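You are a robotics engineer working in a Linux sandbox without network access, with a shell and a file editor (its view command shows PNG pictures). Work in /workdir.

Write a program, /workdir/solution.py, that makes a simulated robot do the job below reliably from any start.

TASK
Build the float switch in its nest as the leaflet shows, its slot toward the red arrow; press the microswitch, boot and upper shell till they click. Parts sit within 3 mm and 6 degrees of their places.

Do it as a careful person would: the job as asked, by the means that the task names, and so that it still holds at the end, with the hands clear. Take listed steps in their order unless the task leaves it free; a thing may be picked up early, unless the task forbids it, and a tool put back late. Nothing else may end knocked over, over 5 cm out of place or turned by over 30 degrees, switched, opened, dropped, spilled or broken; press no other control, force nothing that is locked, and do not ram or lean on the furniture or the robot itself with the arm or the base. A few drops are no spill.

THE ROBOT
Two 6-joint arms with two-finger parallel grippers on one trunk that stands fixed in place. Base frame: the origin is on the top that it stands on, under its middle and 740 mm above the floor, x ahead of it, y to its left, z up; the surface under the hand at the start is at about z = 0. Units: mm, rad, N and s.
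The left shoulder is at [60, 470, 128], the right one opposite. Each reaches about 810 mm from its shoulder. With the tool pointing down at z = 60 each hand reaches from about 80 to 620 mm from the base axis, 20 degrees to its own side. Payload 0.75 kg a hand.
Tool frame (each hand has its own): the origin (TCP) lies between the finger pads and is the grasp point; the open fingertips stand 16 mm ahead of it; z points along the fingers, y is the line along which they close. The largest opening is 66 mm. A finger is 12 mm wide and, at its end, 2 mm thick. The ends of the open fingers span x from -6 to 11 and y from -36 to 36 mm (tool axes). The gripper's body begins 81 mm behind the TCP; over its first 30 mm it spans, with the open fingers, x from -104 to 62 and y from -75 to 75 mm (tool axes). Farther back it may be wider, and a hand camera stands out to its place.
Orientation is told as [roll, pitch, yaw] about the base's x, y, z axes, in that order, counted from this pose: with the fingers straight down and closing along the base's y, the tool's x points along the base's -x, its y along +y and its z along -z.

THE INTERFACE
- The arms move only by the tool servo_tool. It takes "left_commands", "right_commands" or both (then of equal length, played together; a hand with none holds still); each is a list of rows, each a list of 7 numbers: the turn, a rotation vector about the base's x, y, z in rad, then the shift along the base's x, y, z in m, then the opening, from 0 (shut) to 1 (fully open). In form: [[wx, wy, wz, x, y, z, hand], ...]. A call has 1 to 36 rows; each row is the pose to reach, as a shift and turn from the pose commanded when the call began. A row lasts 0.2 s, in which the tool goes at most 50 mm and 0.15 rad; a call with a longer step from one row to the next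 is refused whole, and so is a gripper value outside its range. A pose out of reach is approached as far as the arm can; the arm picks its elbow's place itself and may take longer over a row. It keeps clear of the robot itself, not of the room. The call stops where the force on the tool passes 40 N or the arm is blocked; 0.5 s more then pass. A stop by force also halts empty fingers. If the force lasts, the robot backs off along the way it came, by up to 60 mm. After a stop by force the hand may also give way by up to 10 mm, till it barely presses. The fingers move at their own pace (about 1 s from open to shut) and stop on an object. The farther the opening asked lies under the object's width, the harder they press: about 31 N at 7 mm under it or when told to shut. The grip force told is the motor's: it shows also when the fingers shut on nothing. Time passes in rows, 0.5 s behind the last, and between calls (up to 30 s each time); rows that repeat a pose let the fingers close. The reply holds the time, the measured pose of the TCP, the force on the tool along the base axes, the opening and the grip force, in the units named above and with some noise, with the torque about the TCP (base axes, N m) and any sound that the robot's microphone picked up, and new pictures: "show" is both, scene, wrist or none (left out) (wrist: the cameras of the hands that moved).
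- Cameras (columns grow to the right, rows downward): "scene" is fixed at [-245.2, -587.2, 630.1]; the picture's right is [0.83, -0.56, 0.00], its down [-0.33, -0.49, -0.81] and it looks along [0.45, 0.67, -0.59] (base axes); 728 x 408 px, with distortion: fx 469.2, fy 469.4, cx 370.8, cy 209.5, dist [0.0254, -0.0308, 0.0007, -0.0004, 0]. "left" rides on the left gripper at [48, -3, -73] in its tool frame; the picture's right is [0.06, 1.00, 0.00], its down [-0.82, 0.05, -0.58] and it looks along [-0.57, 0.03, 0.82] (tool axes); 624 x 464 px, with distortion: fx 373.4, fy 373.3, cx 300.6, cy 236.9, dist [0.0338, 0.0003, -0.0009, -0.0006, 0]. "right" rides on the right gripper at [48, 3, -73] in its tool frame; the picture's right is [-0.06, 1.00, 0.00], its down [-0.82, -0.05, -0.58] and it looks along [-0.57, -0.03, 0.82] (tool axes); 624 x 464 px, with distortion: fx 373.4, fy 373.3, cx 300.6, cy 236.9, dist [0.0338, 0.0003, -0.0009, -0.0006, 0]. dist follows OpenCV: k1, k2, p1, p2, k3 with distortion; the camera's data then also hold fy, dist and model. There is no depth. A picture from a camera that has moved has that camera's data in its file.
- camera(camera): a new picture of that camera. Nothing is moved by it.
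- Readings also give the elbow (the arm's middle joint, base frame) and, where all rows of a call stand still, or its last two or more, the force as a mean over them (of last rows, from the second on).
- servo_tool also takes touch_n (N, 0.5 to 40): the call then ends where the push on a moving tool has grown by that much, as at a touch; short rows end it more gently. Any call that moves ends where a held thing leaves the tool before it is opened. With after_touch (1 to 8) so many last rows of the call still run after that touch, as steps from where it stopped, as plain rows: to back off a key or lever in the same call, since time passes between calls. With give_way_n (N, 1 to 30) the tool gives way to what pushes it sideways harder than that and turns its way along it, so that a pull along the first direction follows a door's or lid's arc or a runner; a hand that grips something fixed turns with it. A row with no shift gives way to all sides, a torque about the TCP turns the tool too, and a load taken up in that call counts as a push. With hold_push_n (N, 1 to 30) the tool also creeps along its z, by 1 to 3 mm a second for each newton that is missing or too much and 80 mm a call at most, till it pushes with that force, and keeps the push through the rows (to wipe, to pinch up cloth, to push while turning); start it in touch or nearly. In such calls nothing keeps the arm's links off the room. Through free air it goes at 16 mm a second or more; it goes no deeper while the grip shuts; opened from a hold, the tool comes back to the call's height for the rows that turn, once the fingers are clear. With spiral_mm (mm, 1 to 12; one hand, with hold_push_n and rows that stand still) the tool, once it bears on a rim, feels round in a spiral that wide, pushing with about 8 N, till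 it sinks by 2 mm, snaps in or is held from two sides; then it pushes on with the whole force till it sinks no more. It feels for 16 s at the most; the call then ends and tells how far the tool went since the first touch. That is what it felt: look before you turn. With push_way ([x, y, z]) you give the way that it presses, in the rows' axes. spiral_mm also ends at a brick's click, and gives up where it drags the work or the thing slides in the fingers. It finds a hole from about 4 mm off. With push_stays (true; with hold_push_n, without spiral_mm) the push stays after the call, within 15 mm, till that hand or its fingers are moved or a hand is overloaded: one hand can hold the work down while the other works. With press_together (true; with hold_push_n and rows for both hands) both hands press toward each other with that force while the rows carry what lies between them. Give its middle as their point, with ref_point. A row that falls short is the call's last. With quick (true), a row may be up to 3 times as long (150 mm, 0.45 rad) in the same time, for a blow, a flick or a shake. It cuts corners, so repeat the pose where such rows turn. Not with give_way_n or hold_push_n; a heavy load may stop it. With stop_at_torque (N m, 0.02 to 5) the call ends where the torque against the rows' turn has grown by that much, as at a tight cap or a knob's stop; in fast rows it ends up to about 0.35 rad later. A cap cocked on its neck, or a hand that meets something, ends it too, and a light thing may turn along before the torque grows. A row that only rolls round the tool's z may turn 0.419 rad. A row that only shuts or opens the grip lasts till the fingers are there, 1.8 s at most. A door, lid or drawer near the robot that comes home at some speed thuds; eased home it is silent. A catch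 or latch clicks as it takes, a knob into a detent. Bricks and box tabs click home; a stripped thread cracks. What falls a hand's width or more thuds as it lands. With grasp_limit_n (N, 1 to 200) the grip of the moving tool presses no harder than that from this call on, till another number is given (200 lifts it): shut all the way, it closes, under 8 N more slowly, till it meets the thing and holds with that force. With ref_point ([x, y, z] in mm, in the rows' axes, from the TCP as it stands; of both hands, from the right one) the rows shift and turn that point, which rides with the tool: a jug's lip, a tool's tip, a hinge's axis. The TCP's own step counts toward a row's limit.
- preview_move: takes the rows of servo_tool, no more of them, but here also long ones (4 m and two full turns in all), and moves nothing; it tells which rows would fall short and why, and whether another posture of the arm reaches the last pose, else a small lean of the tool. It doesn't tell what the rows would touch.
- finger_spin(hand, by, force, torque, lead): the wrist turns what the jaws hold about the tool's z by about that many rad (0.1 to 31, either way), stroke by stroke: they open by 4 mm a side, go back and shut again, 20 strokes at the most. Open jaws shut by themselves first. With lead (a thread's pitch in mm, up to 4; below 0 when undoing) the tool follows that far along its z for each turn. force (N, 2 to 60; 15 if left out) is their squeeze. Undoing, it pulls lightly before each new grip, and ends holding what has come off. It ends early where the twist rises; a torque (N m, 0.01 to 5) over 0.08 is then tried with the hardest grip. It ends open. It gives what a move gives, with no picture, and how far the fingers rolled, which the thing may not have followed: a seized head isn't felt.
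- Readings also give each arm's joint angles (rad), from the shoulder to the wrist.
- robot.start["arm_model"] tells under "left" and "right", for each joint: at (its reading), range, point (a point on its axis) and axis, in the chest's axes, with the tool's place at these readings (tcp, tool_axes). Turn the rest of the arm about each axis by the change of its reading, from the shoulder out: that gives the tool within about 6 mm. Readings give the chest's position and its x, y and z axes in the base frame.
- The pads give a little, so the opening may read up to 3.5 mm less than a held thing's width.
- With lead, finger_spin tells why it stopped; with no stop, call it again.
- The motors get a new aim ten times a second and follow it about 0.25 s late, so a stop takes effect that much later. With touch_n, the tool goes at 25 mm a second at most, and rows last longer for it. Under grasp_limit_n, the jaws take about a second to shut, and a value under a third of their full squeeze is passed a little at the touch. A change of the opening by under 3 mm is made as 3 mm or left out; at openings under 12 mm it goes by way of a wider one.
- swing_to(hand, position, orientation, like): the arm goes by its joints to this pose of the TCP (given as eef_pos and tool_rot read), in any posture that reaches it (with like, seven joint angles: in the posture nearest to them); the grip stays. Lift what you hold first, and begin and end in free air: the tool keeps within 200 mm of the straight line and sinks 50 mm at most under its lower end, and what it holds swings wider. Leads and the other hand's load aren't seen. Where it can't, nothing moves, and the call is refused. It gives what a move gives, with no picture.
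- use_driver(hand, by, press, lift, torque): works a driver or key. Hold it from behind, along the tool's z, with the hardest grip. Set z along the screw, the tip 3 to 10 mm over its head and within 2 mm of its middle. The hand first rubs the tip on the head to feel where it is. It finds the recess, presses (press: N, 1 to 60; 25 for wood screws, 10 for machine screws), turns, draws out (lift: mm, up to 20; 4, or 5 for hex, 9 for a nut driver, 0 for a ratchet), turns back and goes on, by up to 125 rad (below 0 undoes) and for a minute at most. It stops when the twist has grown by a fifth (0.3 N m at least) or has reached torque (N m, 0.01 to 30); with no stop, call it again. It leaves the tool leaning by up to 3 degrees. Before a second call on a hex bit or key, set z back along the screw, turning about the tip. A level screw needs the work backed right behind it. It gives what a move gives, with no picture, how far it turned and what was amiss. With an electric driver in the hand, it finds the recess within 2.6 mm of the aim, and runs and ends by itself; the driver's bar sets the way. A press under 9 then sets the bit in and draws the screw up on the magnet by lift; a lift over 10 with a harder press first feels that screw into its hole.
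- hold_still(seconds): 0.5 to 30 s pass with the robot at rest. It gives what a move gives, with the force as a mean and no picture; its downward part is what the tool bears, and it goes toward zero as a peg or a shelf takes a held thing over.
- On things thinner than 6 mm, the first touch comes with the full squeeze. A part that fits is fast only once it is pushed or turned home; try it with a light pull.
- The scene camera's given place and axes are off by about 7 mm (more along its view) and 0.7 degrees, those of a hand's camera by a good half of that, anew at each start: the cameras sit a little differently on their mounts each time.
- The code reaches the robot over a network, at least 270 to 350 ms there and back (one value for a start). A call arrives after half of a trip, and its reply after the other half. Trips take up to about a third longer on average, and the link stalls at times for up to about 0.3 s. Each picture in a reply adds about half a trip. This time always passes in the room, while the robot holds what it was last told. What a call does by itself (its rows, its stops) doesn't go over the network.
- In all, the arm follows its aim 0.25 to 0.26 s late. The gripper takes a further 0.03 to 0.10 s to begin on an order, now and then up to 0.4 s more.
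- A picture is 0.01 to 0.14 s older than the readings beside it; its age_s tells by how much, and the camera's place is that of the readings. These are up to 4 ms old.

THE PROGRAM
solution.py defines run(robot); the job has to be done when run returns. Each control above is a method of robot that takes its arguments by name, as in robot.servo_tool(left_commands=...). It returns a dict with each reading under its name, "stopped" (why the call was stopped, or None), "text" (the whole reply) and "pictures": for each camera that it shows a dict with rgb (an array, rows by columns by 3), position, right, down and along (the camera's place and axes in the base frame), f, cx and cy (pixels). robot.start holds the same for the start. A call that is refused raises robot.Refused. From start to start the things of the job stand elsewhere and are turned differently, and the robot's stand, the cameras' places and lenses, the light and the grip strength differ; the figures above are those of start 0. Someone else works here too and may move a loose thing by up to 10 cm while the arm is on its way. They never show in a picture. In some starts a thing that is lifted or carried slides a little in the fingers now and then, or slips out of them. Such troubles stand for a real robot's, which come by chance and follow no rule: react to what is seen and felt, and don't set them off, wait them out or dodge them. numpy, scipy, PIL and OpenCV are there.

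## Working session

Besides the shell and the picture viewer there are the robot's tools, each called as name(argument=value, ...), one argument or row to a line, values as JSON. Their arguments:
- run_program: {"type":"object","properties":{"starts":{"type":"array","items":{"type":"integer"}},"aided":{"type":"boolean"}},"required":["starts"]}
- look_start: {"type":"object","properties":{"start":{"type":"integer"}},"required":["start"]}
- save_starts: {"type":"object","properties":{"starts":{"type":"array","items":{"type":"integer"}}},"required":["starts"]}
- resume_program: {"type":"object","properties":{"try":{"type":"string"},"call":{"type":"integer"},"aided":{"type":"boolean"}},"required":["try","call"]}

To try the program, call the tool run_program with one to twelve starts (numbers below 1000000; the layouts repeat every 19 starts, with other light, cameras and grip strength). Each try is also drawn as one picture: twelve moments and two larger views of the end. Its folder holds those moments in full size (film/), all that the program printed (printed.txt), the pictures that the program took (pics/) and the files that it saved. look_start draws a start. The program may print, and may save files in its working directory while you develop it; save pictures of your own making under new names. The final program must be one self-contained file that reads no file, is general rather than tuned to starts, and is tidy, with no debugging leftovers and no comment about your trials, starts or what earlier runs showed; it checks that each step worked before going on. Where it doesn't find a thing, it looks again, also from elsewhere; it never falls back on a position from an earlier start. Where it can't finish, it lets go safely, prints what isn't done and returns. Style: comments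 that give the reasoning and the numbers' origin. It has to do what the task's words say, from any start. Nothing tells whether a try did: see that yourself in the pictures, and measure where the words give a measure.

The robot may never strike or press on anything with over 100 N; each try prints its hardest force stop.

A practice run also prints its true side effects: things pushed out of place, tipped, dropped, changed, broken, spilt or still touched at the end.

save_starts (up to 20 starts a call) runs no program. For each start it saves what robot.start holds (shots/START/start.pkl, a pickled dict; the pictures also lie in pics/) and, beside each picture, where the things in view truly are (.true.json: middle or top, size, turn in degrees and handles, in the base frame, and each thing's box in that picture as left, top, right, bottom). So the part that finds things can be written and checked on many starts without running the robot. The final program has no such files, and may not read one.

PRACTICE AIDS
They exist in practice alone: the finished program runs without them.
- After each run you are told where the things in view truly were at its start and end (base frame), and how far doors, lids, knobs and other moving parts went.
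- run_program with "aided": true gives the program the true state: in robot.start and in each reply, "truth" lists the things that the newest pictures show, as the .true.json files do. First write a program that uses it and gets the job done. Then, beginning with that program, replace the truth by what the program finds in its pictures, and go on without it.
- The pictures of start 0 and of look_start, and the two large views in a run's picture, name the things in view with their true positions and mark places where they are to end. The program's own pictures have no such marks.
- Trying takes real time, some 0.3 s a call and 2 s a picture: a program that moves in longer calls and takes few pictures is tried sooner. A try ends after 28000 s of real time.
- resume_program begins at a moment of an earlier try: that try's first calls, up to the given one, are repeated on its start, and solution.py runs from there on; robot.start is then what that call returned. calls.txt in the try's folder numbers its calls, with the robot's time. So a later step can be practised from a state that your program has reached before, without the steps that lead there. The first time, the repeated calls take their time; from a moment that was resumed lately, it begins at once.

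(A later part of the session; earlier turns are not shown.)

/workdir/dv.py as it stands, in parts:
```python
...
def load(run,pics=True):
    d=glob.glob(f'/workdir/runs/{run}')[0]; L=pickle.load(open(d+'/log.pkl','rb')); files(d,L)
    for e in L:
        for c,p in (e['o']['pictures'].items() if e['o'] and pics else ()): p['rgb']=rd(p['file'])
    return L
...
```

```bash
cd /workdir && cat src/d_scene.py src/e_bench.py
```

```text
# ---------------------------------------------------------------- what the cameras have seen

class View:
    """A hand camera's picture with the motor angles it was taken at."""

    def __init__(self, arm):
        self.arm, self.q, self.slop, self.settled = arm, arm.q, np.zeros(6), False
        self.picture = Picture(arm.reply['pictures'][arm.side])
        self.opening = max(arm.opening, 0)
        tone = self.picture.table_tone()
        self.table_tone = arm.table_tone = arm.table_tone if tone is None else tone
        self.screens = []  # what the hand holds
        self.cover()

    def chain(self):
        return self.arm.chain(self.arm.true_angles(self.q) + self.slop)

    def camera(self):
        return self.chain()[0] @ self.arm.camera_mount()

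    def cover(self):
        """Mark what the fingers and their slides hide."""
        self.picture.covered[:] = 0
        T = inv(self.arm.camera_mount())
        self.picture.paint(self.picture.covered, Mesh(finger_shape(self.opening, -55), 30), T, 4)
        slides = [loft(None, [rect(18, 45, z, x=-7, y=side * (50 + self.opening / 2)) for z in (-55, -27)]) for side in (1, -1)]
        self.picture.paint(self.picture.covered, Mesh(slides, 30), T, 4)

    @lru_cache(2)
    def colours(self):
        return self.picture.colours(self.table_tone)


class Thing:
    """A part for as long as it stays in one place."""

    def __init__(self, part, T, doubt=(0.002, 0.002, 1, 50, 50, 0.1)):
        self.part, self.pose, self.guess, self.doubt = part, T, T, np.array(doubt, float)


class Scene:
    """Finds by least squares, from all sightings together, where the things are and how each arm's
    readings and camera mount are off. The readings alone put the hand some degrees and mm wrong."""

    SLOP = 0.0012  # rad per joint and picture that this model leaves unexplained; the encoders step by 0.0015

    def __init__(self, arms):
        self.arms, self.sightings = arms, []
        self.lasting = None  # so many first sightings stay; of the others, the latest 50

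    def add(self, view, thing, fit):
        """Keep an edge fit of a thing (None: of the view's own fingers)."""
        offset, doubt = fit.verdict()
        self.sightings.append((view, thing, fit.T, offset, np.linalg.cholesky(inv(doubt)).T))

    def solve(self, rounds=2):
        if self.lasting:
            del self.sightings[self.lasting:-50]
        views = list(dict.fromkeys(s[0] for s in self.sightings))
        things = list(dict.fromkeys(s[1] for s in self.sightings if s[1]))
        members = [*self.arms, *things, *views]
        doubts = [Arm.DOUBT] * len(self.arms) + [t.doubt for t in things] + [np.full(6, self.SLOP)] * len(views)
        ends = np.cumsum([len(d) for d in doubts])
        slots = {m: np.arange(end - len(d), end) for m, d, end in zip(members, doubts, ends)}
        stiffness = np.concatenate(doubts) ** -2.0
        for _ in range(rounds):
            H = np.diag(stiffness)
            pull = -stiffness * np.concatenate([a.errors for a in self.arms] + [step_to(t.pose, t.guess) for t in things]
                                               + [v.slop for v in views])
            chains = {view: (*view.chain(), view.arm.levers(view.q + view.arm.errors[:6])) for view in views}
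            for view, thing, seen, offset, whiten in self.sightings:
                tool, axes, pivots, levers = chains[view]
                camera, target = tool @ view.arm.camera_mount(), thing.pose if thing else tool
                rest = whiten @ (offset - step_to(inv(camera) @ target, seen))
                own, origin = tool[:3, :3].T, target[:3, 3]
                joints = -np.c_[axes, cross(axes, origin - pivots)].T * bool(thing)
                mount = -np.block([[own, cross(own, origin - camera[:3, 3])], [np.zeros((3, 3)), own]]).T
                J, at = [joints, mount, joints * levers, joints], [slots[view.arm], slots[view]]
                if thing:
                    J, at = J + [np.eye(6)], at + [slots[thing]]
                J, at = whiten @ np.kron(np.eye(2), camera[:3, :3].T) @ np.hstack(J), np.concatenate(at)
                # A sighting that disagrees with the others by far loses its say, but not before the first rounds are over.
                weight = 1 / (1 + rest @ rest / 50) if view.settled else 1
                H[np.ix_(at, at)] += weight * J.T @ J
                pull[at] += weight * J.T @ rest
            step = cho_solve(cho_factor(H), pull)
            for arm in self.arms:
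                arm.errors = arm.errors + step[slots[arm]]
            for thing in things:
                thing.pose = nudged(thing.pose, step[slots[thing]])
            for view in views:
                view.slop, view.settled = view.slop + step[slots[view]], True

    def sight_fingers(self, view):
        """The fingers' outline ties the camera to the tool. Its mount may be 8 mm off: 35 pixels."""
        T = inv(view.arm.camera_mount())
        fit = EdgeFit(view.picture, Mesh(finger_shape(view.opening, -10), 0.7), T, mask=0 * view.picture.covered)
        keep = fit.outline & (fit.points[:, 2] > -8)
        fit.points, fit.ways, fit.outline = fit.points[keep], fit.ways[keep], fit.outline[keep]
        fit.slide(45)
        fit.refine(fit.T, np.diag([0.01] * 3 + [3, 3, 5]) ** 2, (8, 6, 4, 3, 2, 1.5, 1, 1))
        if fit.score > 0.6:
            self.add(view, None, fit)
        return fit


FEET = [(0, 0, 50), (60, 470, 105), (60, -470, 105)]  # x, y and radius of the trunk's and the arms' feet
POSTS = np.vstack([circle(radius * (1 if z < 30 or radius < 60 else 0.7), z, 40, x, y)
                   for x, y, radius in FEET for z in range(10, 200, 15)])


class Bench:
    """What stands on the table, as far as the hand cameras have shown it."""

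    # Of a part's edges, 65 % and more find contrast where it truly lies, 60 % at the most elsewhere.
    SURE = 0.62
    BUSY = 0.038  # an empty nest or cage is up to 0.034 busy (see Picture.colours), the ball 0.041 to 0.085

    def __init__(self, arms):
        self.scene, self.things, self.last_seen, self.built = Scene(arms), {}, {}, [NEST]
        self.failures = []  # the moves that went wrong

    def obstacles(self, but=None):
        return np.vstack([POSTS] + [apply(thing.pose, part.skin) for part, thing in self.things.items() if part is not but])

    def neighbours(self, part, T, gap):
        """The other things whose outline, seen from above, comes within gap mm of the part at T."""
        def close(other, at):
            points = apply(inv(at) @ T, part.skin[::5]) - other.middle
            return (abs(points) < other.size / 2 + gap + 100 * abs(at[2, :3]).round()).all(1).any()
        return [other for other, thing in self.things.items() if other not in (part, LEAFLET) and close(other, thing.pose)]

    def lies_on(self, part, T):
        return [other for other in self.neighbours(part, T, -2) if other is NEST or other is LOWER and part is not NEST]

    def askew(self, part, T):
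        """Whether a part at T may lie on or lean against something."""
        return bool(self.lies_on(part, T) or apart(T, rested(part, T), 40) > 5 and self.neighbours(part, T, 4))

    def note(self, part, T):
        """A part now lies at T: flat on the table, unless something else may bear it."""
        tilt, height = (0.1, 5) if self.askew(part, T) else (0.002, 0.1)
        self.things[part] = Thing(part, T if height > 1 else rested(part, T), (tilt, tilt, 1, 50, 50, height))

    def home(self, part):
        return self.things[NEST if part is LOWER else LOWER].pose @ part.place

    def count_as_built(self, part):
        """Its pocket holds a part within half a millimetre, which is closer than one view tells."""
        self.things[part] = Thing(part, self.home(part), (0.002, 0.002, 0.1, 5, 5, 0.3))
        self.built.append(part)

    def lose(self, part):
        self.last_seen[part] = self.things.pop(part).pose

    def fit(self, view, part, T, loose, tilt=0.02):
        """Fit a part's edges to a view, from the pose T that may be loose mm and tilt rad off."""
        to_camera = inv(view.camera())
        screens = view.screens + [other.mesh.front(to_camera @ self.things[other].pose) for other in self.neighbours(part, T, 30)]
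        doubt = turned_doubt(to_camera, [tilt, tilt, tilt + 0.03 * loose, loose + 1, loose + 1, 100 * tilt])
        fit = EdgeFit(view.picture, part.mesh, to_camera @ T, screens).settle(loose, doubt)
        if loose > 2 and fit.score > 0.3:
            # From the better pose other edges show, and those that had settled wrongly get another chance.
            return max(fit, EdgeFit(view.picture, part.mesh, fit.T, screens).settle(loose, doubt), key=lambda f: f.score)
        return fit

    def sight(self, view, part, loose=2.0, sure=SURE):
        """Look for a known thing where it is expected; tells whether it is there."""
        thing = self.things[part]
        fit = self.fit(view, part, thing.pose, loose)
        trace('    sight', part.name, round(fit.score, 2), round(fit.share, 2), step_to(view.camera() @ fit.T, thing.pose) * DEG)
        if fit.score > sure:
            self.scene.add(view, thing, fit)
        return fit.score > sure

    def matches(self, view, part, tumbled, floor, where):
        """Where a part's colours match a view, leaving out what other things cover (but not those it may lie on)."""
        camera, mask = view.camera(), view.picture.covered.copy()
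        # Against the pale nest, only a part of a strong colour stands out.
        grounds = () if not floor else (LOWER,) if part in (WEIGHT, CAGE, SWITCH) else (LOWER, NEST)
        for other in (NEST, *ORDER, LEAFLET):
            if other is not part and other in self.things:
                shape = np.zeros_like(mask)
                view.picture.paint(shape, other.mesh, inv(camera) @ self.things[other].pose, 1)
                mask = mask & ~shape | view.picture.covered if other in grounds else mask | shape
        return search(view.picture, view.colours(), camera, part, resting_poses(part, tumbled), mask, where, floor)

    def candidate(self, view, part, where, tumbled=False, floor=0.0, tilt=0.03):
        """Of the best few matches in a view, the one that suits colours and edges best: (merit, pose, fit) or None."""
        found = []
        leans = [(0, 0)] + [(0.25, 0), (-0.25, 0), (0, 0.25), (0, -0.25)] * (tilt > 0.1)
        for score, T in self.matches(view, part, tumbled, floor, where):
            if len(found) < 3 + 3 * tumbled and score > 0.25 and all(apart(T, other, 60) > 20 for _, other, _ in found):
                starts = [T @ nudged(pose(part.middle), np.r_[T[:2, :3].T @ lean, 0, 0, 0]) @ pose(-part.middle) for lean in leans]
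                fit = max((self.fit(view, part, start, 8 if part is NEST else 3, tilt) for start in starts), key=lambda fit: fit.score)
                # Upside down, a part shows fewer edges, which then fit more easily.
                found.append((score * fit.score * (1 if T[2, 2] > 0.9 or T[2, 0] < -0.9 and part is SWITCH else 0.85), T, fit))
        return max(found, key=lambda entry: entry[0], default=None)

    def fallen(self, view, part, where):
        """Like candidate, for a part that may lie any way up: on the table, or aslant on other things."""
        flat_down = self.candidate(view, part, where, True)
        if flat_down and flat_down[0] > 0.45 and flat_down[2].score > 0.7:
            return flat_down
        aslant = self.candidate(view, part, where, True, NEST_TOP, 0.15)
        if aslant and self.askew(part, view.camera() @ aslant[2].T) and -6 < apply(view.camera() @ aslant[2].T, part.feet)[:, 2].min() < 45:
            return max(filter(None, [flat_down, (0.9 * aslant[0], view.camera() @ aslant[2].T, aslant[2])]), key=lambda entry: entry[0])
        return flat_down

    # ------------------------------------------------------------ the leaflet and the nest

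    def find_leaflet(self, views):
        """Its foot is the straight line, across the way ahead, with table before it and paper behind."""
        x, y = np.mgrid[280:620:3.0, -520:520:3.0]
        votes, counts = np.zeros((2, *x.shape)), np.zeros(x.shape)
        for view in views:
            points = apply(inv(view.camera()), np.dstack([x, y, 0 * x]))
            pixels = view.picture.project(points)
            usable = view.picture.usable(pixels) & (points[..., 2] > 20)
            votes += [sample(view.colours()[name], pixels) * usable for name in ('table', 'pale')]
            counts += usable
        table, paper = votes / np.maximum(counts, 1)
        at_x, at_y, yaw = np.mgrid[320:560:3.0, -260:260:10.0, -0.5:0.5:0.025].reshape(3, -1, 1)
        along, score = np.linspace(-205, 205, 30), 0
        for behind, image in ((-20, table), (-6, table), (6, paper - table), (20, paper - table)):
            rows = (at_x + behind * np.cos(yaw) - along * np.sin(yaw) - x[0, 0]) / 3
            columns = (at_y + behind * np.sin(yaw) + along * np.cos(yaw) - y[0, 0]) / 3
            score += image[np.clip(rows, 0, len(x) - 1).astype(int), np.clip(columns, 0, x.shape[1] - 1).astype(int)].mean(1)
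        best = score.argmax(), 0
        self.things[LEAFLET] = Thing(LEAFLET, flat(at_x[best], at_y[best], 0, yaw[best]))

    def on_table(self, x, y):
        """Whether places are on the free top: before or beside the leaflet, and off the robot's feet."""
        T = inv(self.things[LEAFLET].pose)
        free = (T[0, 0] * x + T[0, 1] * y + T[0, 3] < 0) | (abs(T[1, 0] * x + T[1, 1] * y + T[1, 3]) > 225)
        return free & np.all([np.hypot(x - at_x, y - at_y) > radius for at_x, at_y, radius in FEET], axis=0)

    def sight_nest(self, view):
        """Its plate and frame have parallel edges, on which a wrong fit gets up to 62 %: ask for more."""
        if not self.sight(view, NEST, 6, 0.7):
            found = self.candidate(view, NEST, self.on_table, floor=NEST_TOP, tilt=0.06)
            if not found or found[2].score < 0.7 or apart(found[1], self.things[NEST].pose, 100) > 90:
                return False
            self.scene.add(view, self.things[NEST], found[2])
        self.scene.solve(3)
        return True

    def find_nest(self, views):
        found = [(self.candidate(view, NEST, self.on_table, floor=NEST_TOP, tilt=0.06), view) for view in views]
        found = sorted(((*entry, view) for entry, view in found if entry and entry[2].score > 0.7), key=lambda entry: -entry[0])
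        # Only in a view of most of it do the arrow and the ring tell one end from the other.
        if found and found[0][0] > 0.4:
            self.note(NEST, found[0][1])
            for *_, view in found:
                self.sight_nest(view)

    # ------------------------------------------------------------ the parts

    def find_parts(self, views, parts, fallen=False):
        """Find parts, the surest first: several are grey, and one that is found hides its place from the others."""
        missing = [part for part in parts if part not in self.things and part is not BALL]
        seek = self.fallen if fallen else self.candidate
        found = [(seek(view, part, self.on_table), part, view) for view in views for part in missing]
        found = sorted(((*entry, part, view) for entry, part, view in found if entry), key=lambda entry: -entry[0])
        for merit, T, fit, part, view in found:
            taken = self.neighbours(part, T, -2) and apart(T, rested(part, T), 40) < 5
            if part not in self.things and merit > 0.36 and fit.score > self.SURE and not taken:
                trace('  found', part.name, round(merit, 2), round(fit.score, 2), T[:3, 3], T[2, :3], [round(m, 2) for m, t, _, p, _ in found if p is part and apart(t, T, 30) > 25][:1], [(p.name, round(m, 2)) for m, t, _, p, _ in found if p is not part and apart(t, T, 0) < 20][:1])
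                self.note(part, T)
                self.scene.add(view, self.things[part], fit)
                self.scene.solve()
                for _, other_T, other_fit, other, other_view in found:
                    if other is part and other_view is not view and other_fit.score > 0.66 and apart(other_T, T, 40) < 25:
                        self.scene.add(other_view, self.things[part], other_fit)
                self.scene.solve()
        if 0 < sum(part not in self.things for part in missing) < len(missing):
            self.find_parts(views, parts, fallen)
        elif BALL in parts and BALL not in self.things:
            merit, T = max((self.ball_in(view, self.on_table) for view in views), key=lambda entry: entry[0])
            trace('  found ball', round(merit, 2), T[:3, 3])
            if merit > 0.62:
                self.things[BALL] = Thing(BALL, T)

    def ball_on(self, view, T, half):
        """On the pale nest or cage the ball's colour tells nothing, but nothing else there is as busy.
        How busy the best place within half mm (x, y) of T is, and that place."""
        x, y = np.mgrid[-half[0] - 8:half[0] + 8.5, -half[1] - 8:half[1] + 8.5]
        points = apply(inv(view.camera()) @ T, np.dstack([x, y, 0 * x + 11]))
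        pixels = view.picture.project(points)
        disc = cv2.getStructuringElement(cv2.MORPH_ELLIPSE, (17, 17)).astype(np.float32)
        busy = np.sqrt(sample(view.colours()['busy'], pixels)) * (view.picture.usable(pixels) & (points[..., 2] > 20))
        _, best, _, (column, row) = cv2.minMaxLoc(cv2.matchTemplate(busy, disc / disc.sum(), cv2.TM_CCORR))
        return best ** 2, T @ flat(row - half[0], column - half[1], 0)

    def ball_in(self, view, where):
        """The likeliest place of the ball in a view, on the table, the lower shell, the cage or the nest: (merit, pose)."""
        found = [(0, np.eye(4))] + self.matches(view, BALL, False, 0, where)[:1]
        shell = self.things.get(LOWER)
        if shell:
            def over_shell(x, y):
                return (abs(apply(inv(shell.pose), np.stack([x, y, 0 * x], -1))[..., :2]) < LOWER.size[:2] / 2).all(-1)
            floor, skin = shell.pose[2, 3] + 8, apply(shell.pose, LOWER.skin)
            for _ in range(2):
                # Its height follows from its place, as it lies on floor, ribs or wall, and the other way round.
                on_shell = self.matches(view, BALL, False, floor, over_shell)[:1]
                for _, T in on_shell:
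                    rises = 9.5 ** 2 - ((skin[:, :2] - T[:2, 3]) ** 2).sum(1)
                    floor = np.max((skin[:, 2] + np.sqrt(abs(rises)))[rises > 0], initial=10) - 9.5
            found += [(score, flat(T[0, 3], T[1, 3], floor)) for score, T in on_shell]
        if CAGE in self.built or not shell or not self.lies_on(LOWER, shell.pose):
            around = (shell.pose @ BALL.place, (7, 2)) if CAGE in self.built else (self.things[NEST].pose, (46, 20))
            busy, T = self.ball_on(view, *around)
            found.append((min(0.9, 0.55 * busy / self.BUSY), pose(T[:3, 3])))
        return max(found, key=lambda entry: entry[0] * bool(where(*entry[1][:2, 3])))

    def locate(self, view, part, loose):
        """See a loose part from near by, where it was or wherever it has been moved to in this view."""
        old = self.things[part].pose

        def near(x, y):
            return (np.hypot(x - old[0, 3], y - old[1, 3]) < 140) & self.on_table(x, y)
        if part is BALL:
            merit, T = self.ball_in(view, near)
            trace('    ball', round(merit, 2), T[:3, 3] - old[:3, 3])
            if merit > 0.55:
                self.things[BALL] = Thing(BALL, pose(T[:3, 3], old[:3, :3]))
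            return merit > 0.55
        fit = self.fit(view, part, old, loose, 0.1 if self.askew(part, old) else 0.02)
        trace('    locate', part.name, round(fit.score, 2), round(fit.share, 2), step_to(view.camera() @ fit.T, old) * DEG)
        sure = self.SURE if loose > 2 else 0.55
        if fit.score < (0.7 if loose > 2 else sure):
            found = self.fallen(view, part, near)
            trace('    instead', found and (round(found[0], 2), round(found[2].score, 2), step_to(found[1], old) * DEG))
            if found and found[0] > 0.25 and apart(found[2].T, fit.T, 20) < 3:
                sure = 0.45  # its colours, sought afresh, point to the same place
            elif found and found[0] > (0.2 if found[2].score > 0.7 else 0.36) and found[2].score > fit.score + 0.05:
                fit = found[2]
        if fit.score < sure:
            return False
        T = view.camera() @ fit.T
        # Earlier sightings count only as long as it hasn't stirred.
        if loose > 2 or apart(T, old, 30) > 6:
            self.note(part, T)
        self.scene.add(view, self.things[part], fit)
        return True

    def in_view(self, view, part, share=0.7):
        """Whether a view ought to show most of a part."""
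        to_camera = inv(view.camera())
        screens = [other.mesh.front(to_camera @ self.things[other].pose) for other in self.neighbours(part, self.things[part].pose, 30)]
        return EdgeFit(view.picture, part.mesh, to_camera @ self.things[part].pose, screens).share > share

    def ball_off_middle(self, view):
        """How far along its cage the ball lies from the middle; None if it isn't seen in there."""
        busy, T = self.ball_on(view, self.home(BALL), (7, 1))
        fit = self.fit(view, BALL, T, 2, 0.001)
        off = apply(inv(self.home(BALL)) @ view.camera() @ fit.T, BALL.middle)[0]
        trace('    ball in cage', round(busy, 3), round(fit.score, 2), round(off, 1), round((inv(self.home(BALL)) @ T)[0, 3], 1))
        return None if busy < self.BUSY else off if fit.score > 0.6 else (inv(self.home(BALL)) @ T)[0, 3]

    def in_place(self, view, part, sure=0.4):
        """Whether a view shows a part in its place: its edges, and its colour where an empty pocket would be yellow."""
        if part is BALL:
            return self.ball_off_middle(view) is not None
        fit = self.fit(view, part, self.home(part), 1.5, 0.005)
        pixels = view.picture.project(apply(fit.T, part.skin[part.skin[:, 2] > 0.7 * part.size[2]]))
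        colour = sample(view.colours()['yellow' if part is LOWER else 'dull'], pixels[None])[0][view.picture.usable(pixels)]
        trace('    in place', part.name, round(fit.score, 2), round(colour.mean(), 2), step_to(view.camera() @ fit.T, self.home(part)) * DEG)
        return fit.score > sure and colour.mean() > 0.6 and apart(view.camera() @ fit.T, self.home(part), 25) < 2.8

    def see_load(self, view):
        """Fit what the hand holds; tells whether it is seen. The jaws centre and square it,
        but it may have slid down and pitched between them."""
        load, camera, to_camera = view.arm.load, view.camera(), inv(view.arm.camera_mount())
        near = self.neighbours(load.part, camera @ to_camera @ load.pose, 20)
        screens = [other.mesh.front(inv(camera) @ self.things[other].pose) for other in near]
        down = -camera[2, :3] @ to_camera[:3, :3] * [1, 0, 1]
        axes, pitching = to_camera @ pose(R=turn([0, np.arctan2(down[0], down[2]), 0])), load.part is not BALL
        stayed, slid = (turned_doubt(axes, [0.006, 0.006 + pitch * pitching, 0.006, 0.8, 0.4, slide]) for pitch, slide in ((0.01, 1), (0.08, 6)))

        def fit(T, loose):
            edges = EdgeFit(view.picture, load.part.mesh, to_camera @ T, screens)
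            return edges.settle(loose, slid, edges.T)
        best = max(fit(load.pose, 0), fit(load.pose, 2), key=lambda edges: edges.score)
        for pitch, slide in product((0, 0.15, -0.15, 0.3, -0.3)[:1 + 4 * pitching], (2, 7, 12)):
            if best.score < 0.68:
                other = fit(pose(TIP + down * slide, turn([0, pitch, 0])) @ pose(-TIP) @ load.guess, 5)
                best = other if other.score > best.score + 0.08 else best
        if best.score > 0.5:
            # Weigh what is seen against how it was taken, as having stayed or, where that explains it far better, slid.
            (offset, doubt), taken = best.verdict(), to_camera @ load.guess
            step = step_to(best.T, taken) + offset
            surprise = [step @ inv(prior + doubt) @ step for prior in (stayed, slid)]
            prior = slid if surprise[0] > surprise[1] + 9 else stayed
            load.pose = inv(to_camera) @ nudged(taken, prior @ inv(prior + doubt) @ step)
            trace('    load', round(best.score, 2), round(best.share, 2), step_to(inv(to_camera) @ best.T, load.guess) * DEG, step_to(load.pose, load.guess) * DEG, 'SLID' * (prior is slid))
        else: trace('    load NOT SEEN', round(best.score, 2), round(best.share, 2))
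        view.screens = [load.part.mesh.front(to_camera @ load.pose)]
        return best.score > 0.5 or load.part is BALL
```

```bash
cd /workdir && cat src/f_plan.py src/b_pic.py
```

```text
# ---------------------------------------------------------------- where a hand can go

# The gripper's body as the robot's description gives it, taken to go on like that up to the
# wrist, and a 42 mm camera round the camera's place.
BODY = [np.vstack([rect(83, 75, z, x=-21) for z in (-200, -81)]), np.vstack([rect(19, 24, z, x=47) for z in (-100, -61)])]
FINGER = finger_shape(0, -81)[0][1]
BODY_HULLS, FINGER_HULL = [hull(corners) for corners in BODY], hull(FINGER)


def room(points, T, opening, load=None):
    """The least gaps (mm) that the fingers, the gripper's body and the load of a tool at T leave to some points and to the table."""
    def gap(planes, others, corners):
        least = (others @ planes[:, :3].T + planes[:, 3]).max(1).min(initial=99)
        return min(least, apply(T, corners)[:, 2].min())
    points = apply(inv(T), points)
    points = points[(abs(points + [0, 0, 60]) < [130, 100, 150]).all(1)]
    folded = np.c_[points[:, 0], abs(points[:, 1]) - opening / 2, points[:, 2]]
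    gaps = [gap(FINGER_HULL, folded, FINGER), min(gap(planes, points, corners) for planes, corners in zip(BODY_HULLS, BODY)), 99]
    if load:
        near = apply(inv(load.pose), points)
        gaps[2] = gap(load.part.hull, near[norm(near, axis=1) < load.part.reach + 45], apply(load.pose, load.part.mesh.corners))
    return gaps


class Move:
    """One pick and place: the tool's pose in the part's frame, the opening to come with, and where the part goes."""

    def __init__(self, arm, grip, width, opening, cost):
        self.arm, self.grip, self.width, self.opening, self.cost = arm, grip, width, opening, cost
        self.goal, self.into_nest = None, False

    def to(self, goal, cost, into_nest=False):
        move = Move(self.arm, self.grip, self.width, self.opening, self.cost + cost)
        move.goal, move.into_nest = goal, into_nest
        return move


def cheapest(moves):
    return min(filter(None, moves), key=lambda move: move.cost, default=None)


class Planner:
    """Chooses the next move for a part. A part is set in only from straight above with the jaws closing
    across the shell. Where no hand can take it like that, it is first put down elsewhere, or stood up."""

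    BACK = 50.0  # mm from which a hand comes in along its fingers: the part is then in full view
    RELAY = 4.0  # what putting a part down on the way costs: as much as a joint at its limit, or a lean of 57 degrees
    # For each joint, rad from its limits: what must be left for corrections of some mm, and from where on it is at ease.
    SPARE, EASE = np.array([[0.02, 0.08, 0.2, 0.08, 0.06, 0.12], [0.09, 0.3, 0.6, 0.4, 0.2, 0.5]])

    def __init__(self, bench, arms, part):
        self.bench, self.arms, self.part = bench, arms, part
        self.points, self.leaflet = bench.obstacles(part), apply(bench.things[LEAFLET].pose, LEAFLET.skin)

    def strain(self, arm, T, back):
        """How awkward (from 0 up) it is for an arm to get to T from the pose back; None if it can't."""
        q = arm.solve(T, spare=self.SPARE)
        if q is None or arm.solve(back, q + arm.errors[:6], 0.5 * self.SPARE) is None:
            return None
        return 3 * ramp(np.minimum(q - arm.limits[:, 0], arm.limits[:, 1] - q), self.EASE, self.SPARE).sum()

    def picks(self, T, axes, tilts):
        """The ways to take the part at T with the jaws closing along one of its own axes, best first."""
        part, moves = self.part, []
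        up = np.round(T[2, :3] / abs(T[2, :3]).max() * 0.51)
        upright, long = up[2] > 0, part.size[0] > 100
        # Among other things, a part may have to be taken by its top.
        rises = (0, 4, 8) if self.bench.askew(part, T) and part not in (LOWER, BALL) else (0,)
        for axis, sign, tilt, along, rise in product(axes, (1, -1), np.radians(tilts), (0, 20, -20) if long else (0,), rises):
            if abs(axis @ up) > 0.1:
                continue
            R = turn(axis * sign * tilt) @ np.transpose([cross(axis * sign, -up), axis * sign, -up])
            # The lower corner of a leaning fingertip stays 3 mm over the table.
            tip = np.array([along, 0, max(part.grip, 3 + 5 * abs(np.sin(tilt)))]) if upright else part.middle
            tip = tip + up * min(rise, abs(up) @ part.size / 2 - 4 - up @ (tip - part.middle))
            grip, width = pose(tip - R @ TIP, R), part.size[np.argmax(abs(axis))]
            for arm in self.arms:
                strain = self.strain(arm, T @ grip, T @ grip @ pose(-UP * self.BACK))
                if strain is None:
                    continue
                for play in (14, 10, 7, 5):
                    opening = min(width + play, FULL_OPENING)
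                    fingers, body, _ = room(self.points, T @ grip, opening)
                    if fingers > min(2.4, (play - 3) / 4):
                        cost = strain + 4 * abs(tilt) + abs(along) / 8 + rise + ramp(play, 14, 5) * 3 + ramp(body, 20, 4) * 3
                        cost += 2 * sum(old.arm is arm and apart(old.grip, grip, 40) < 5 for old in self.bench.failures)
                        moves += [Move(arm, grip, width, opening, cost)] * bool(body > 4)
                        break
        return sorted(moves, key=lambda move: move.cost)

    def closing_axes(self, final):
        if self.part is BALL:
            return [turn(UP * yaw)[1] for yaw in np.arange(6) * np.pi / 6]
        x, y, z = np.eye(3)
        return [y] if final or self.part in (LOWER, UPPER) else [y, z] if self.part is BOOT else [y, x, z]

    def direct(self, T):
        """The best move from T straight into the nest, or None."""
        part, moves = self.part, []
        place = self.bench.things[NEST].pose @ part.place
        for move in self.picks(T, self.closing_axes(True), [0]) if T[2, 2] > 0.9 else ():
            # The ball goes in with whichever of its axes the jaws close along across the shell.
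            squared = flat(0, 0, 0, np.arctan2(move.grip[0, 1], move.grip[1, 1]) if part is BALL else 0)
            for spin in (squared, squared @ HALF_TURN)[:1 + part.alike]:
                tool = place @ spin @ move.grip
                strain = self.strain(move.arm, tool, raised(tool, 40))
                if strain is not None and room(self.leaflet, tool, 0)[1] > 5:
                    moves.append(move.to(part.place @ spin, strain, True))
        return cheapest(moves)

    def spots(self, T):
        """Free places on the table as (cost, place), those first that are little out of the way from T to the nest."""
        places, nest = np.mgrid[150:430:30.0, -360:361:30.0].reshape(2, -1).T, self.bench.things[NEST].pose[:2, 3]
        low = self.points[self.points[:, 2] < 60][::3, :2]
        gaps = np.array([norm(low - place, axis=1).min() for place in places]) - self.part.reach
        detour = norm(places - T[:2, 3], axis=1) + norm(places - nest, axis=1) - norm(nest - T[:2, 3])
        costs = (detour + 4 * np.maximum(45 - gaps, 0) + 0.3 * abs(places[:, 0] - 300)) / 70
        return [(costs[k], places[k]) for k in np.argsort(costs) if gaps[k] > 12 and self.bench.on_table(*places[k])]

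    def landing(self, move, goal):
        """The move, ending on the table at goal; None if the hand doesn't get there."""
        tool = goal @ move.grip
        strain = self.strain(move.arm, tool, raised(tool, 40))
        if strain is not None:
            fingers, body, _ = room(self.points, tool, move.width + 10)
            if fingers > 2.4 and body > 6:
                return move.to(goal, self.RELAY + strain + ramp(body, 20, 6) * 3)
        return None

    def carries(self, T, rest):
        """The picks at T with which the part can be put down in the resting pose rest. For a quarter turn
        the hand leans one way to take it and the other way to put it down."""
        axes = [axis for axis in self.closing_axes(False) if abs(rest[2, :3] @ axis) < 0.5]
        tilts = (40, 47, 50) if rest[2, :3] @ T[2, :3] < 0.5 else (0, 12, 22, 30, 35, 40, 44)
        moves = self.picks(T, axes, sorted({sign * tilt for tilt in tilts for sign in (1, -1)}))
        return [move for move in moves if room(POSTS[:0], rest @ move.grip, 0)[1] > 6 and (rest @ move.grip)[2, 2] < -0.63][:24]

    def relay(self, moves, rest, spots, then=None, best=None):
        """The cheapest of some picks and spots to put the part down at, counting the move then(goal) that follows."""
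        found = 0
        for (detour, spot), yaw in product(spots if moves else (), np.arange(12) * np.pi / 6):
            # Something a little cheaper isn't worth a long search.
            bound = best.cost - detour - 1 - 0.3 * found if best else np.inf
            if bound < moves[0].cost + self.RELAY:
                break
            goal = flat(*spot, 0, yaw) @ rest
            move = next(filter(None, (self.landing(move, goal) for move in moves if move.cost + self.RELAY < bound)), None)
            following = then(goal) if then and move and move.cost < bound else None
            if move and (following or not then):
                best, found = cheapest([best, move.to(goal, detour + (following.cost if then else 0))]), found + 1
        return best

    def same_rest(self, T):
        return rested(self.part, pose(-T[:3, :3] @ self.part.middle, T[:3, :3]))

    def upright_pick(self, T):
        return cheapest(self.picks(T, self.closing_axes(True), [0]))

    def stand_up(self, T, spots=None):
        """The move that turns the part by a quarter toward upright, on the spot unless others are given."""
        upright, on_end, *_ = resting_poses(self.part, True)
        rest = on_end if T[2, 2] < -0.5 or self.part is BOOT and abs(T[2, 1]) > 0.5 else upright
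        then = (self.direct if spots else self.upright_pick) if rest is upright else None
        return self.relay(self.carries(T, rest), rest, spots or [(0, apply(T, self.part.middle)[:2])], then)

    def way_out(self, move, T):
        """Where to put down a part that is in the hand at T, lying as it is most nearly held."""
        return self.relay([move], self.same_rest(T), self.spots(T))

    def plan(self, clear_away=False):
        T = self.bench.things[self.part].pose
        rest, spots = self.same_rest(T), self.spots(T)
        if T[2, 2] < 0.7:
            return self.stand_up(T, spots) or self.relay(self.carries(T, rest), rest, spots, self.stand_up)
        direct = None if clear_away else self.direct(T)
        if direct and direct.cost < self.RELAY:
            return direct
        moves = self.carries(T, rest)
        return self.relay(moves, rest, spots, self.direct, direct) or self.relay(moves, rest, spots, self.upright_pick)


# ---------------------------------------------------------------- pictures

class Picture:
    """One hand-camera picture: its lens, its colours, and where the fingers cover it."""

    def __init__(self, data):
        self.focal, self.centre = np.array([data['f'], data.get('fy', data['f'])]), np.array([data['cx'], data['cy']])
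        self.lens = np.array(data.get('dist', np.zeros(5)), float)
        self.rgb = np.asarray(data['rgb'])
        self.size = np.array(self.rgb.shape[1::-1])
        self.covered = np.zeros(self.rgb.shape[:2], np.uint8)

    def project(self, points):
        k1, k2, p1, p2, k3 = self.lens
        x, y = (points[..., k] / np.maximum(points[..., 2], 1) for k in (0, 1))
        r2 = np.minimum(x * x + y * y, 2)
        scale = 1 + r2 * (k1 + r2 * (k2 + r2 * k3))
        return np.stack([x * scale + 2 * p1 * x * y + p2 * (r2 + 2 * x * x),
                         y * scale + 2 * p2 * x * y + p1 * (r2 + 2 * y * y)], -1) * self.focal + self.centre

    def paint(self, mask, mesh, T, margin):
        """Add a mesh's silhouette, widened by margin pixels, to a mask."""
        shape = np.zeros_like(mask)
        triangles = mesh.front(T)
        for triangle in self.project(triangles[triangles[..., 2].min(1) > 5]):
            cv2.fillConvexPoly(shape, np.round(triangle).astype(np.int32), 1)
        mask |= cv2.dilate(shape, np.ones((2 * margin + 1,) * 2))

    def usable(self, pixels, mask=None):
        inside = ((pixels > 2) & (pixels < self.size - 3)).all(-1)
        u, v = np.moveaxis(np.clip(np.round(pixels), 0, self.size - 1).astype(int), -1, 0)
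        return inside & ((self.covered if mask is None else mask)[v, u] == 0)

    @lru_cache(2)
    def lab(self):
        return cv2.cvtColor(cv2.GaussianBlur(self.rgb.astype(np.float32) / 255, (0, 0), 0.7), cv2.COLOR_RGB2Lab)

    def tones(self):
        """Greenness, warmth and brightness as log ratios, to which light and colour cast only add."""
        red, green, blue = cv2.split(np.log(cv2.GaussianBlur(self.rgb.astype(np.float32), (0, 0), 0.9) + 8))
        return np.dstack([green - (red + blue) / 2, red - blue, (red + green + blue) / 3])

    def table_tone(self):
        tones = self.tones()[::3, ::3].reshape(-1, 3)
        green = tones[(tones[:, 0] > 0.1) & (abs(tones[:, 1]) < 0.35) & (tones[:, 2] > 4.2)]
        return np.median(green, 0) if len(green) > 0.1 * len(tones) else None

    def colours(self, table_tone):
        """How far (0 to 1) each pixel has each colour. Against the table, grey things are 0.2 less
        green, the boot is 0.8 colder, brass 0.9 warmer, and the hand's shadow up to 0.6 darker."""
        green, warm, bright = cv2.split(self.tones() - table_tone)
        greenish, black = ramp(green, -0.13, -0.07), ramp(bright, -0.5, -0.8) * ramp(abs(warm), 0.6, 0.4)
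        grey, hot = (1 - greenish) * ramp(abs(warm - 0.1), 0.45, 0.3), ramp(warm, 0.35, 0.55)
        red = hot * ramp(green, -0.25, -0.4)
        # The ball mirrors the room: it has contrast in all directions, where an edge has it in one.
        across, down = (cv2.Sobel(bright, -1, *order) / 8 for order in ((1, 0), (0, 1)))
        xx, xy, yy = (cv2.GaussianBlur(square, (0, 0), 3) for square in (across ** 2, across * down, down ** 2))
        busy = np.sqrt(np.maximum((xx + yy) / 2 - np.hypot((xx - yy) / 2, xy), 0)) * np.maximum(grey, black)
        return dict(busy=busy, glint=np.minimum(np.maximum(grey, black), ramp(busy, 0.008, 0.02)),
                     table=greenish * ramp(abs(warm), 0.35, 0.2) * ramp(bright, -0.9, -0.7), grey=grey, steel=grey,
                    black=black, pale=grey * (1 - black), dull=np.maximum(grey, black), blue=ramp(warm, -0.25, -0.45),
                    red=red, yellow=hot - red, brass=np.maximum(hot - red, grey * ramp(bright, 0, 0.2)))


def sample(image, pixels):
    pixels = pixels.astype(np.float32)
    return cv2.remap(image, pixels[..., 0], pixels[..., 1], cv2.INTER_LINEAR, borderMode=cv2.BORDER_REPLICATE)


class EdgeFit:
    """Fits a mesh's pose in the camera's frame to the edges in a picture."""

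    def __init__(self, picture, mesh, T, screens=(), mask=None):
        self.picture, self.T = picture, T
        points, ways, outline = mesh.edges_seen(T, screens)
        keep = picture.usable(picture.project(apply(T, points)), mask) & (apply(T, points)[:, 2] > 15)
        self.points, self.ways, self.outline = points[keep], ways[keep], outline[keep]
        self.share = keep.sum() / max(len(mesh.edges_seen(T)[0]), 1)
        self.score = 0.0

    def profiles(self, reach):
        """The contrast across each edge point, in half-pixel steps out to reach pixels."""
        points = apply(self.T, self.points)
        pixels = self.picture.project(points)
        along = self.picture.project(points + 0.2 * self.ways @ self.T[:3, :3].T) - pixels
        along /= norm(along, axis=1, keepdims=True) + 1e-9
        across = along[:, ::-1] * [-1, 1]
        steps = np.arange(-2 * reach - 1, 2 * reach + 2) / 2
        line = pixels[:, None] + steps[:, None] * across[:, None]
        tones = sum(sample(self.picture.lab(), line + k * along[:, None]) for k in (-1.3, 0, 1.3)) / 3
        return points, across, norm(tones[:, 2:] - tones[:, :-2], axis=2)

    def slide(self, reach):
        """Try every shift in the picture up to reach pixels and take the one that puts most edges on
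        contrast. That keeps the fine fit from settling on a neighbouring, parallel edge."""
        span = int(1.5 * reach) + 2
        points, across, contrast = self.profiles(span)
        shifts = np.mgrid[-reach:reach + 1, -reach:reach + 1].reshape(2, -1).T
        shifts = shifts[norm(shifts, axis=1) <= reach]
        # The root counts a faint edge nearly as much as a glaring one.
        gain = np.take_along_axis(np.sqrt(np.minimum(contrast, 12)), np.round(2 * (across @ shifts.T + span)).astype(int), 1)
        best = shifts[np.argmax(gain.mean(0) * (1 - 0.08 * (norm(shifts, axis=1) / reach) ** 2))]
        self.T = nudged(self.T, np.r_[0, 0, 0, best / self.picture.focal * points[:, 2].mean(), 0])

    def refine(self, prior, doubt, widths=(3, 2, 1.5, 1, 1)):
        """Robust Gauss-Newton steps toward the nearest edges, held to the prior pose by the
        covariance doubt. Leaves what the edges alone tell in .weight and .pull."""
        stiffness = inv(doubt)
        for width in widths:
            reach = int(2.5 * width) + 2
            points, across, contrast = self.profiles(reach)
            before, here, after = contrast[:, :-2], contrast[:, 1:-1], contrast[:, 2:]
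            steps = np.arange(1 - 2 * reach, 2 * reach) / 2
            appeal = ((here >= after) & (here > before) & (here > 1.2)) * np.sqrt(here) * np.exp(-steps ** 2 / (2 * width ** 2))
            best = np.arange(len(points)), appeal.argmax(1)
            offset = steps[best[1]] + 0.25 * (before - after)[best] / np.minimum((before - 2 * here + after)[best], -1e-6)
            trust = (appeal[best] > 0) * np.minimum(here[best] / 5, 1)
            offset *= trust > 0
            slope = across * self.picture.focal / points[:, 2:]
            slope = np.c_[slope, -(slope * points[:, :2]).sum(1) / points[:, 2]]
            J, rest = np.c_[cross(points - self.T[:3, 3], slope), slope], offset
            for _ in range(4):
                # Points on one edge err together, so each counts as if it were 1.5 pixels unsure.
                weights = trust / (1 + (rest / (0.6 * width)) ** 2) / max(1.5, width) ** 2
                self.weight, pull = (J.T * weights) @ J, J.T @ (weights * offset)
                step = np.linalg.solve(self.weight + stiffness, pull + stiffness @ step_to(prior, self.T))
                rest = offset - J @ step
            self.T, self.pull = nudged(self.T, step), pull - self.weight @ step
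        # A crease between two faces of one colour shows only in some light.
        self.score = float(np.average(trust * np.exp(-rest ** 2 / 2), weights=np.where(self.outline, 1, 0.35)))
        return self

    def verdict(self):
        """What the edges alone tell: a step from the fitted pose, and its covariance."""
        doubt = inv(self.weight + np.diag(np.repeat([0.3, 30], 3) ** -2))
        # Blur and bevels make a thing look some 0.3 mm too large or small, which reads as distance.
        size = np.ptp(self.points, axis=0).max()
        ray = np.r_[0, 0, 0, self.T[:3, 3] * 0.4 / size]
        return doubt @ self.pull, doubt + np.outer(ray, ray) + np.diag([0.3 / size] * 3 + [0.08] * 3) ** 2

    def settle(self, loose, doubt, prior=None):
        """Slide and refine from a pose that may be loose mm off; the score stays 0 if too little shows."""
        if len(self.points) > (15 if self.share > 0.15 else 50):
            reach = int(loose * self.picture.focal[0] / self.T[2, 3])
            if reach > 1:
                self.slide(min(reach, 45))
            self.refine(self.T if prior is None else prior, doubt, (6, 4, 3, 2, 2, 1.5, 1, 1)[0 if loose > 6 else 1 if loose > 2.5 else 2:])
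        return self


def rested(part, T):
    """The pose nearest to T in which a part lies flat on the table."""
    up = T[:3, np.argmax(abs(T[2, :3]))]
    up = up * np.sign(up[2])
    axis = cross(up, UP)
    R = turn(axis / np.sinc(np.arcsin(norm(axis)) / np.pi)) @ T[:3, :3]
    x, y, _ = apply(T, part.middle) - R @ part.middle
    return pose((x, y, -(part.feet @ R[2]).min()), R)


def resting_poses(part, tumbled):
    """The ways a part may lie, with its middle over the origin. Only the microswitch is laid out on its side."""
    turns = [(0, 0), (0, 1), (0, -1), (1, 0), (-1, 0), (2, 0)]
    turns = turns[:1] if part in (NEST, LOWER, UPPER, BALL) else turns if tumbled else turns[1:2] if part is SWITCH else turns[:1]
    turns = [turn(np.array([*quarters, 0]) * np.pi / 2) for quarters in turns]
    return [np.eye(4) if R[2, 2] > 0.9 else rested(part, pose(-R @ part.middle, R)) for R in turns]


def stencil(part, T, eye, level, grain, radius):
    """What a part at T looks like from eye, cast onto a level plane: weights for each colour and
    for a ring round it, in a square of 2 * radius + 1 cells. Small marks get the root of their share."""
    mesh = part.look
    corners, middles = apply(T, mesh.corners), apply(T, mesh.middles)
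    cast = eye[:2] + (corners[:, :2] - eye[:2]) * (eye[2] - level) / (eye[2] - corners[:, 2:])
    cells = np.round((cast / grain + radius) * 8).astype(np.int32)
    normals = mesh.normals @ T[:3, :3].T
    labels, names = np.zeros((2 * radius + 1,) * 2, np.uint8), [None]
    for k in np.argsort(middles[:, 2]):
        if normals[k] @ (eye - middles[k]) > 0:
            # Upright steel faces mirror the table, so only the top tells anything.
            colour = None if mesh.colours[k] == 'steel' and normals[k, 2] < 0.9 else mesh.colours[k]
            names += [colour] * (colour not in names)
            cv2.fillConvexPoly(labels, cells[mesh.faces[k]], 1 + names.index(colour), cv2.LINE_8, 3)
    layers = {name: labels == 1 + k for k, name in enumerate(names) if name}
    away = cv2.distanceTransform((labels == 0).astype(np.uint8), cv2.DIST_L2, 3)
    layers['ring'] = (away > 1.2) & (away < 4)
    layers = {name: layer for name, layer in layers.items() if layer.sum() > 3}
    total = sum(np.sqrt(layer.sum()) for layer in layers.values())
    return {name: (layer / np.sqrt(layer.sum()) / total).astype(np.float32) for name, layer in layers.items()}


def search(picture, colours, camera, part, rests, mask, where, floor=0.0):
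    """Poses (best first, with a score from -1 to 1) at which a part's colours match the picture.
    The picture is laid flat onto the table in tiles, each compared with the part at every turn."""
    level, grain = floor + max(part.size[2], 16) / 2, max(part.reach / 26, camera[2, 3] / 350, 0.6)
    tile = max(50, 2.5 * part.reach)
    eye, to_camera = camera[:3, 3], inv(camera)

    def seen_at(x, y):
        points = apply(to_camera, np.stack([x, y, np.full_like(x, level)], -1))
        pixels = picture.project(points)
        return pixels, picture.usable(pixels, mask) & (points[..., 2] > 20)
    x, y = np.mgrid[-60:520:3.0, -460:460:3.0]
    pixels, usable = seen_at(x, y)
    hits = usable & where(x, y) & (sample(colours[part.colour], pixels) > 0.6)
    tiles, counts = np.unique(np.round(np.c_[x[hits], y[hits]] / tile), axis=0, return_counts=True)
    radius, found = int((part.reach * 1.1 + part.size[2] * 0.5) / grain) + 5, []
    half = radius + int((tile / 2 + part.reach * (0.9 if part is NEST else 0.4)) / grain)
    for middle in tiles[counts > 2] * tile:
        y, x = np.mgrid[-half:half + 1, -half:half + 1] * grain + middle[::-1, None, None]
        pixels, usable = seen_at(x, y)
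        names = {*part.mesh.colours, 'table'} - {None}
        votes = {name: (2 * sample(colours[name], pixels) - 1) * usable for name in names}
        votes['ring'] = votes['table'] if floor == 0 else -votes[part.colour]
        yaws = [0] if part is BALL else np.arange(0, np.pi if part is WEIGHT else 2 * np.pi, np.pi / 18)
        for rest in rests:
            for yaw in yaws:
                T = flat(0, 0, floor, yaw) @ rest
                layers = stencil(part, T, eye - [*middle, 0], level, grain, radius)
                fit = sum(cv2.matchTemplate(votes[name], layer, cv2.TM_CCORR) for name, layer in layers.items())
                _, score, _, (column, row) = cv2.minMaxLoc(fit)
                at = x[row + radius, column + radius], y[row + radius, column + radius]
                found += [(score, flat(*at, 0) @ T)] * bool(where(*at))
    return sorted(found, key=lambda entry: -entry[0])
```

```bash
cd /workdir && cat t7.py dv.py ed.py rep.py && ls shots shots/11 shots/11/pics && python - <<E
import json
for s in (11,):
    t=json.load(open(f'shots/{s}/pics/'+[f for f in __import__('os').listdir(f'shots/{s}/pics') if 'scene' in f and 'true' in f][0]))
    for a in (t['things'] if isinstance(t,dict) else t): print(a)
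E
```

```text
# planner on all true layouts; nest pose from tmp/nests.pkl
from dv import *
import json
nests=pickle.load(open('tmp/nests.pkl','rb'))
def true_pose(p,t):
    if p is SWITCH: return flat(*t['centre'][:2],0,np.radians(t['yaw']))@resting_poses(p,False)[0]
    if p is BALL: return flat(*t['centre'][:2],{10:0,18:8,14:4.1,22:12.5}[int(t['centre'][2])])
    T=flat(*t['centre'][:2],0,np.radians(t['yaw']))
    return T@pose((-10,0,0)) if p is BOOT else T
def layout(k):
    st=pickle.load(open(f'shots/{k}/start.pkl','rb')); R=type('R',(),dict(start=st)); arms=[Arm(R,s) for s in ('left','right')]; B=Bench(arms); d={}
    for f in glob.glob(f'shots/{k}/pics/*.true.json'):
        for t in json.load(open(f))['things']: d[t['name']]=t
    for n,p in TRUTH.items(): B.things[p]=Thing(p,true_pose(p,d[n]))
    t=d['float switch leaflet']; B.things[LEAFLET]=Thing(LEAFLET,flat(*t['centre'][:2],0,np.radians(t['yaw']+90))@pose((-96.5,0,0)))
    B.things[NEST]=Thing(NEST,nests[k]); return arms,B
if __name__=='__main__':
  for k in map(int,sys.argv[1:] or range(19)):
    arms,B=layout(k); N=B.things[NEST].pose
    out=[]; t0=time.time()
    for p in [BALL]*bool(B.lies_on(BALL,B.things[BALL].pose))+ORDER:
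        away=not out and p is BALL; s=p.name[:4]+':'
        for n in range(4):
            T=B.things[p].pose; m=Planner(B,arms,p).plan(away)
            if not m: s+=' NONE'; break
            tilt=lambda X:np.degrees(np.arccos(min(1,-X[2,2])))
            s+=' %s%d/%d/%.1f'%(m.arm.side[0],tilt(T@m.grip),m.opening-m.width,m.cost)
            B.things[p]=Thing(p,N@m.goal if m.into_nest else m.goal)
            if m.into_nest or away: break
            s+='>(%d,%d|%d)'%(*m.goal[:2,3],tilt(m.goal@m.grip))
        out.append(s)
    print(k,N[:2,3].round(),'%ds'%(time.time()-t0),' | '.join(out),flush=True)
import sys,glob,os,pickle,time
from mont import mont,plot
def source(*names): return ''.join(open(f'/workdir/src/{n}.py').read() for n in names)
CORE=sorted(os.path.basename(f)[:-3] for f in glob.glob('/workdir/src/[a-h]_*.py'))
exec(compile(source(*CORE,'dev_log'),'core','exec'))
def files(d,L):
    fs={c:sorted(glob.glob(f'{d}/pics/*_{c}.png'),key=lambda f:int(os.path.basename(f).split('_')[0])) for c in ('left','right','scene')}
    for i,e in enumerate(L):
        e['i']=i
        for c,p in (e['o']['pictures'].items() if e['o'] else ()): p['file']=fs[c].pop(0)
def rd(f): return np.ascontiguousarray(cv2.imread(f)[:,:,::-1])
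def load(run,pics=True):
    d=glob.glob(f'/workdir/runs/{run}')[0]; L=pickle.load(open(d+'/log.pkl','rb')); files(d,L)
    for e in L:
        for c,p in (e['o']['pictures'].items() if e['o'] and pics else ()): p['rgb']=rd(p['file'])
    return L
def draw(pic,items,scale=3,box=None,pad=12):
    pts=[pic.project(apply(T,m.edges_seen(T)[0])) for m,T in items]
    if box is None:
        a=np.vstack(pts); box=np.r_[np.maximum(a.min(0)-pad,0),np.minimum(a.max(0)+pad,pic.size)].astype(int)
    box=np.array(box); im=cv2.resize(pic.rgb[box[1]:box[3],box[0]:box[2]],None,fx=scale,fy=scale,interpolation=cv2.INTER_CUBIC)
    for k,p in enumerate(pts):
        for u in (p-box[:2]+.5)*scale-.5: cv2.circle(im,tuple(int(v) for v in np.round(u*16)),int(5+3*scale),[(255,0,255),(0,90,255),(255,0,0)][k%3],-1,cv2.LINE_AA,4)
    return im
def label(im,t):
    im=np.ascontiguousarray(im).copy(); cv2.putText(im,str(t),(3,14),0,.5,(0,0,0),3); cv2.putText(im,str(t),(3,14),0,.5,(255,255,255),1); return im
def sheet(run,idx,cols=4,scale=.6,box=(0,0,624,330),path='tmp/a.png'):
    L=load(run,False); ims=[]
    for i in idx:
        for c,p in (L[i]['o']['pictures'].items() if L[i]['o'] else ()): ims.append(label(cv2.resize(rd(p['file'])[box[1]:box[3],box[0]:box[2]],None,fx=scale,fy=scale,interpolation=cv2.INTER_AREA if scale<1 else cv2.INTER_CUBIC),f"{i}{c[0]} {L[i]['tag']}"))
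    mont(ims,cols,path)
class Start:
    def __init__(s,L): s.start=L[0]['o']
def sub(name, *pairs):
    f='/workdir/src/'+name+'.py'; s=open(f).read()
    for a,b in zip(pairs[::2],pairs[1::2]):
        assert s.count(a)==1,(s.count(a),a)
        s=s.replace(a,b)
    open(f,'w').write(s)
def between(name,a,b,new):
    f='/workdir/src/'+name+'.py'; s=open(f).read(); assert s.count(a)==1,(s.count(a),a)
    i=s.index(a); j=s.index(b,i+1) if b else len(s)
    open(f,'w').write(s[:i]+new+s[j:])
# python rep.py 012 : summary of a run's traces
import sys,glob,re
for d in sorted(glob.glob(f'/workdir/runs/{sys.argv[1]}_*'),key=lambda d:int(d.split('start')[1])):
    try: t=open(d+'/trace.txt').read().split('\n')
    except Exception: print(d,'no trace'); continue
    print('==',d.split('/')[-1])
    for l in t:
        if re.search(sys.argv[2] if len(sys.argv)>2 else 'TROUBLE|SLID|circled|END|Error|instead',l): print(l[:150])
shots:
0
1
10
11
12
13
14
15
16
17
18
2
3
4
5
6
7
8
9

shots/11:
pics
start.pkl

shots/11/pics:
000_left.json
000_left.png
000_left.true.json
000_right.json
000_right.png
000_right.true.json
000_scene.json
000_scene.png
000_scene.true.json
{'name': 'lower float shell', 'centre': [340.0, -69.0, 8.0], 'size': [110.0, 58.0, 15.0], 'yaw': 88.0, 'tilt': 0, 'foot_top_z': [0.0, 15.0], 'box': [411, 199, 455, 236]}
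{'name': 'ballast weight', 'centre': [198.0, 7.0, 12.0], 'size': [18.0, 36.0, 24.0], 'yaw': 65.0, 'tilt': 0, 'foot_top_z': [0.0, 24.0], 'box': [364, 222, 380, 236]}
{'name': 'ball cage', 'centre': [271.0, 161.0, 11.0], 'size': [39.0, 28.0, 22.0], 'yaw': -5.0, 'tilt': 0, 'foot_top_z': [0.0, 22.0], 'box': [344, 173, 361, 190]}
{'name': 'steel ball', 'centre': [255.0, -90.0, 18.0], 'size': [19.0, 19.0, 19.0], 'yaw': -41.0, 'tilt': 0, 'foot_top_z': [8.0, 27.0], 'box': [412, 234, 420, 241]}
{'name': 'microswitch', 'centre': [145.0, -157.0, 6.0], 'size': [12.0, 28.0, 20.0], 'yaw': 176.0, 'tilt': 90, 'foot_top_z': [0.0, 12.0], 'box': [397, 276, 412, 290]}
{'name': 'cable boot', 'centre': [230.0, -302.0, 11.0], 'size': [36.0, 20.0, 22.0], 'yaw': -107.0, 'tilt': 0, 'foot_top_z': [0.0, 22.0], 'box': [467, 290, 482, 308]}
{'name': 'upper float shell', 'centre': [10.0, -135.0, 16.0], 'size': [110.0, 58.0, 31.0], 'yaw': -96.0, 'tilt': 0, 'foot_top_z': [0.0, 31.0], 'box': [332, 285, 380, 337]}
{'name': 'float switch leaflet', 'centre': [534.0, -91.0, 133.0], 'size': [420.0, 193.0, 265.0], 'yaw': -100.0, 'tilt': 0, 'foot_top_z': [0.0, 265.0], 'box': [412, 56, 588, 250]}
```

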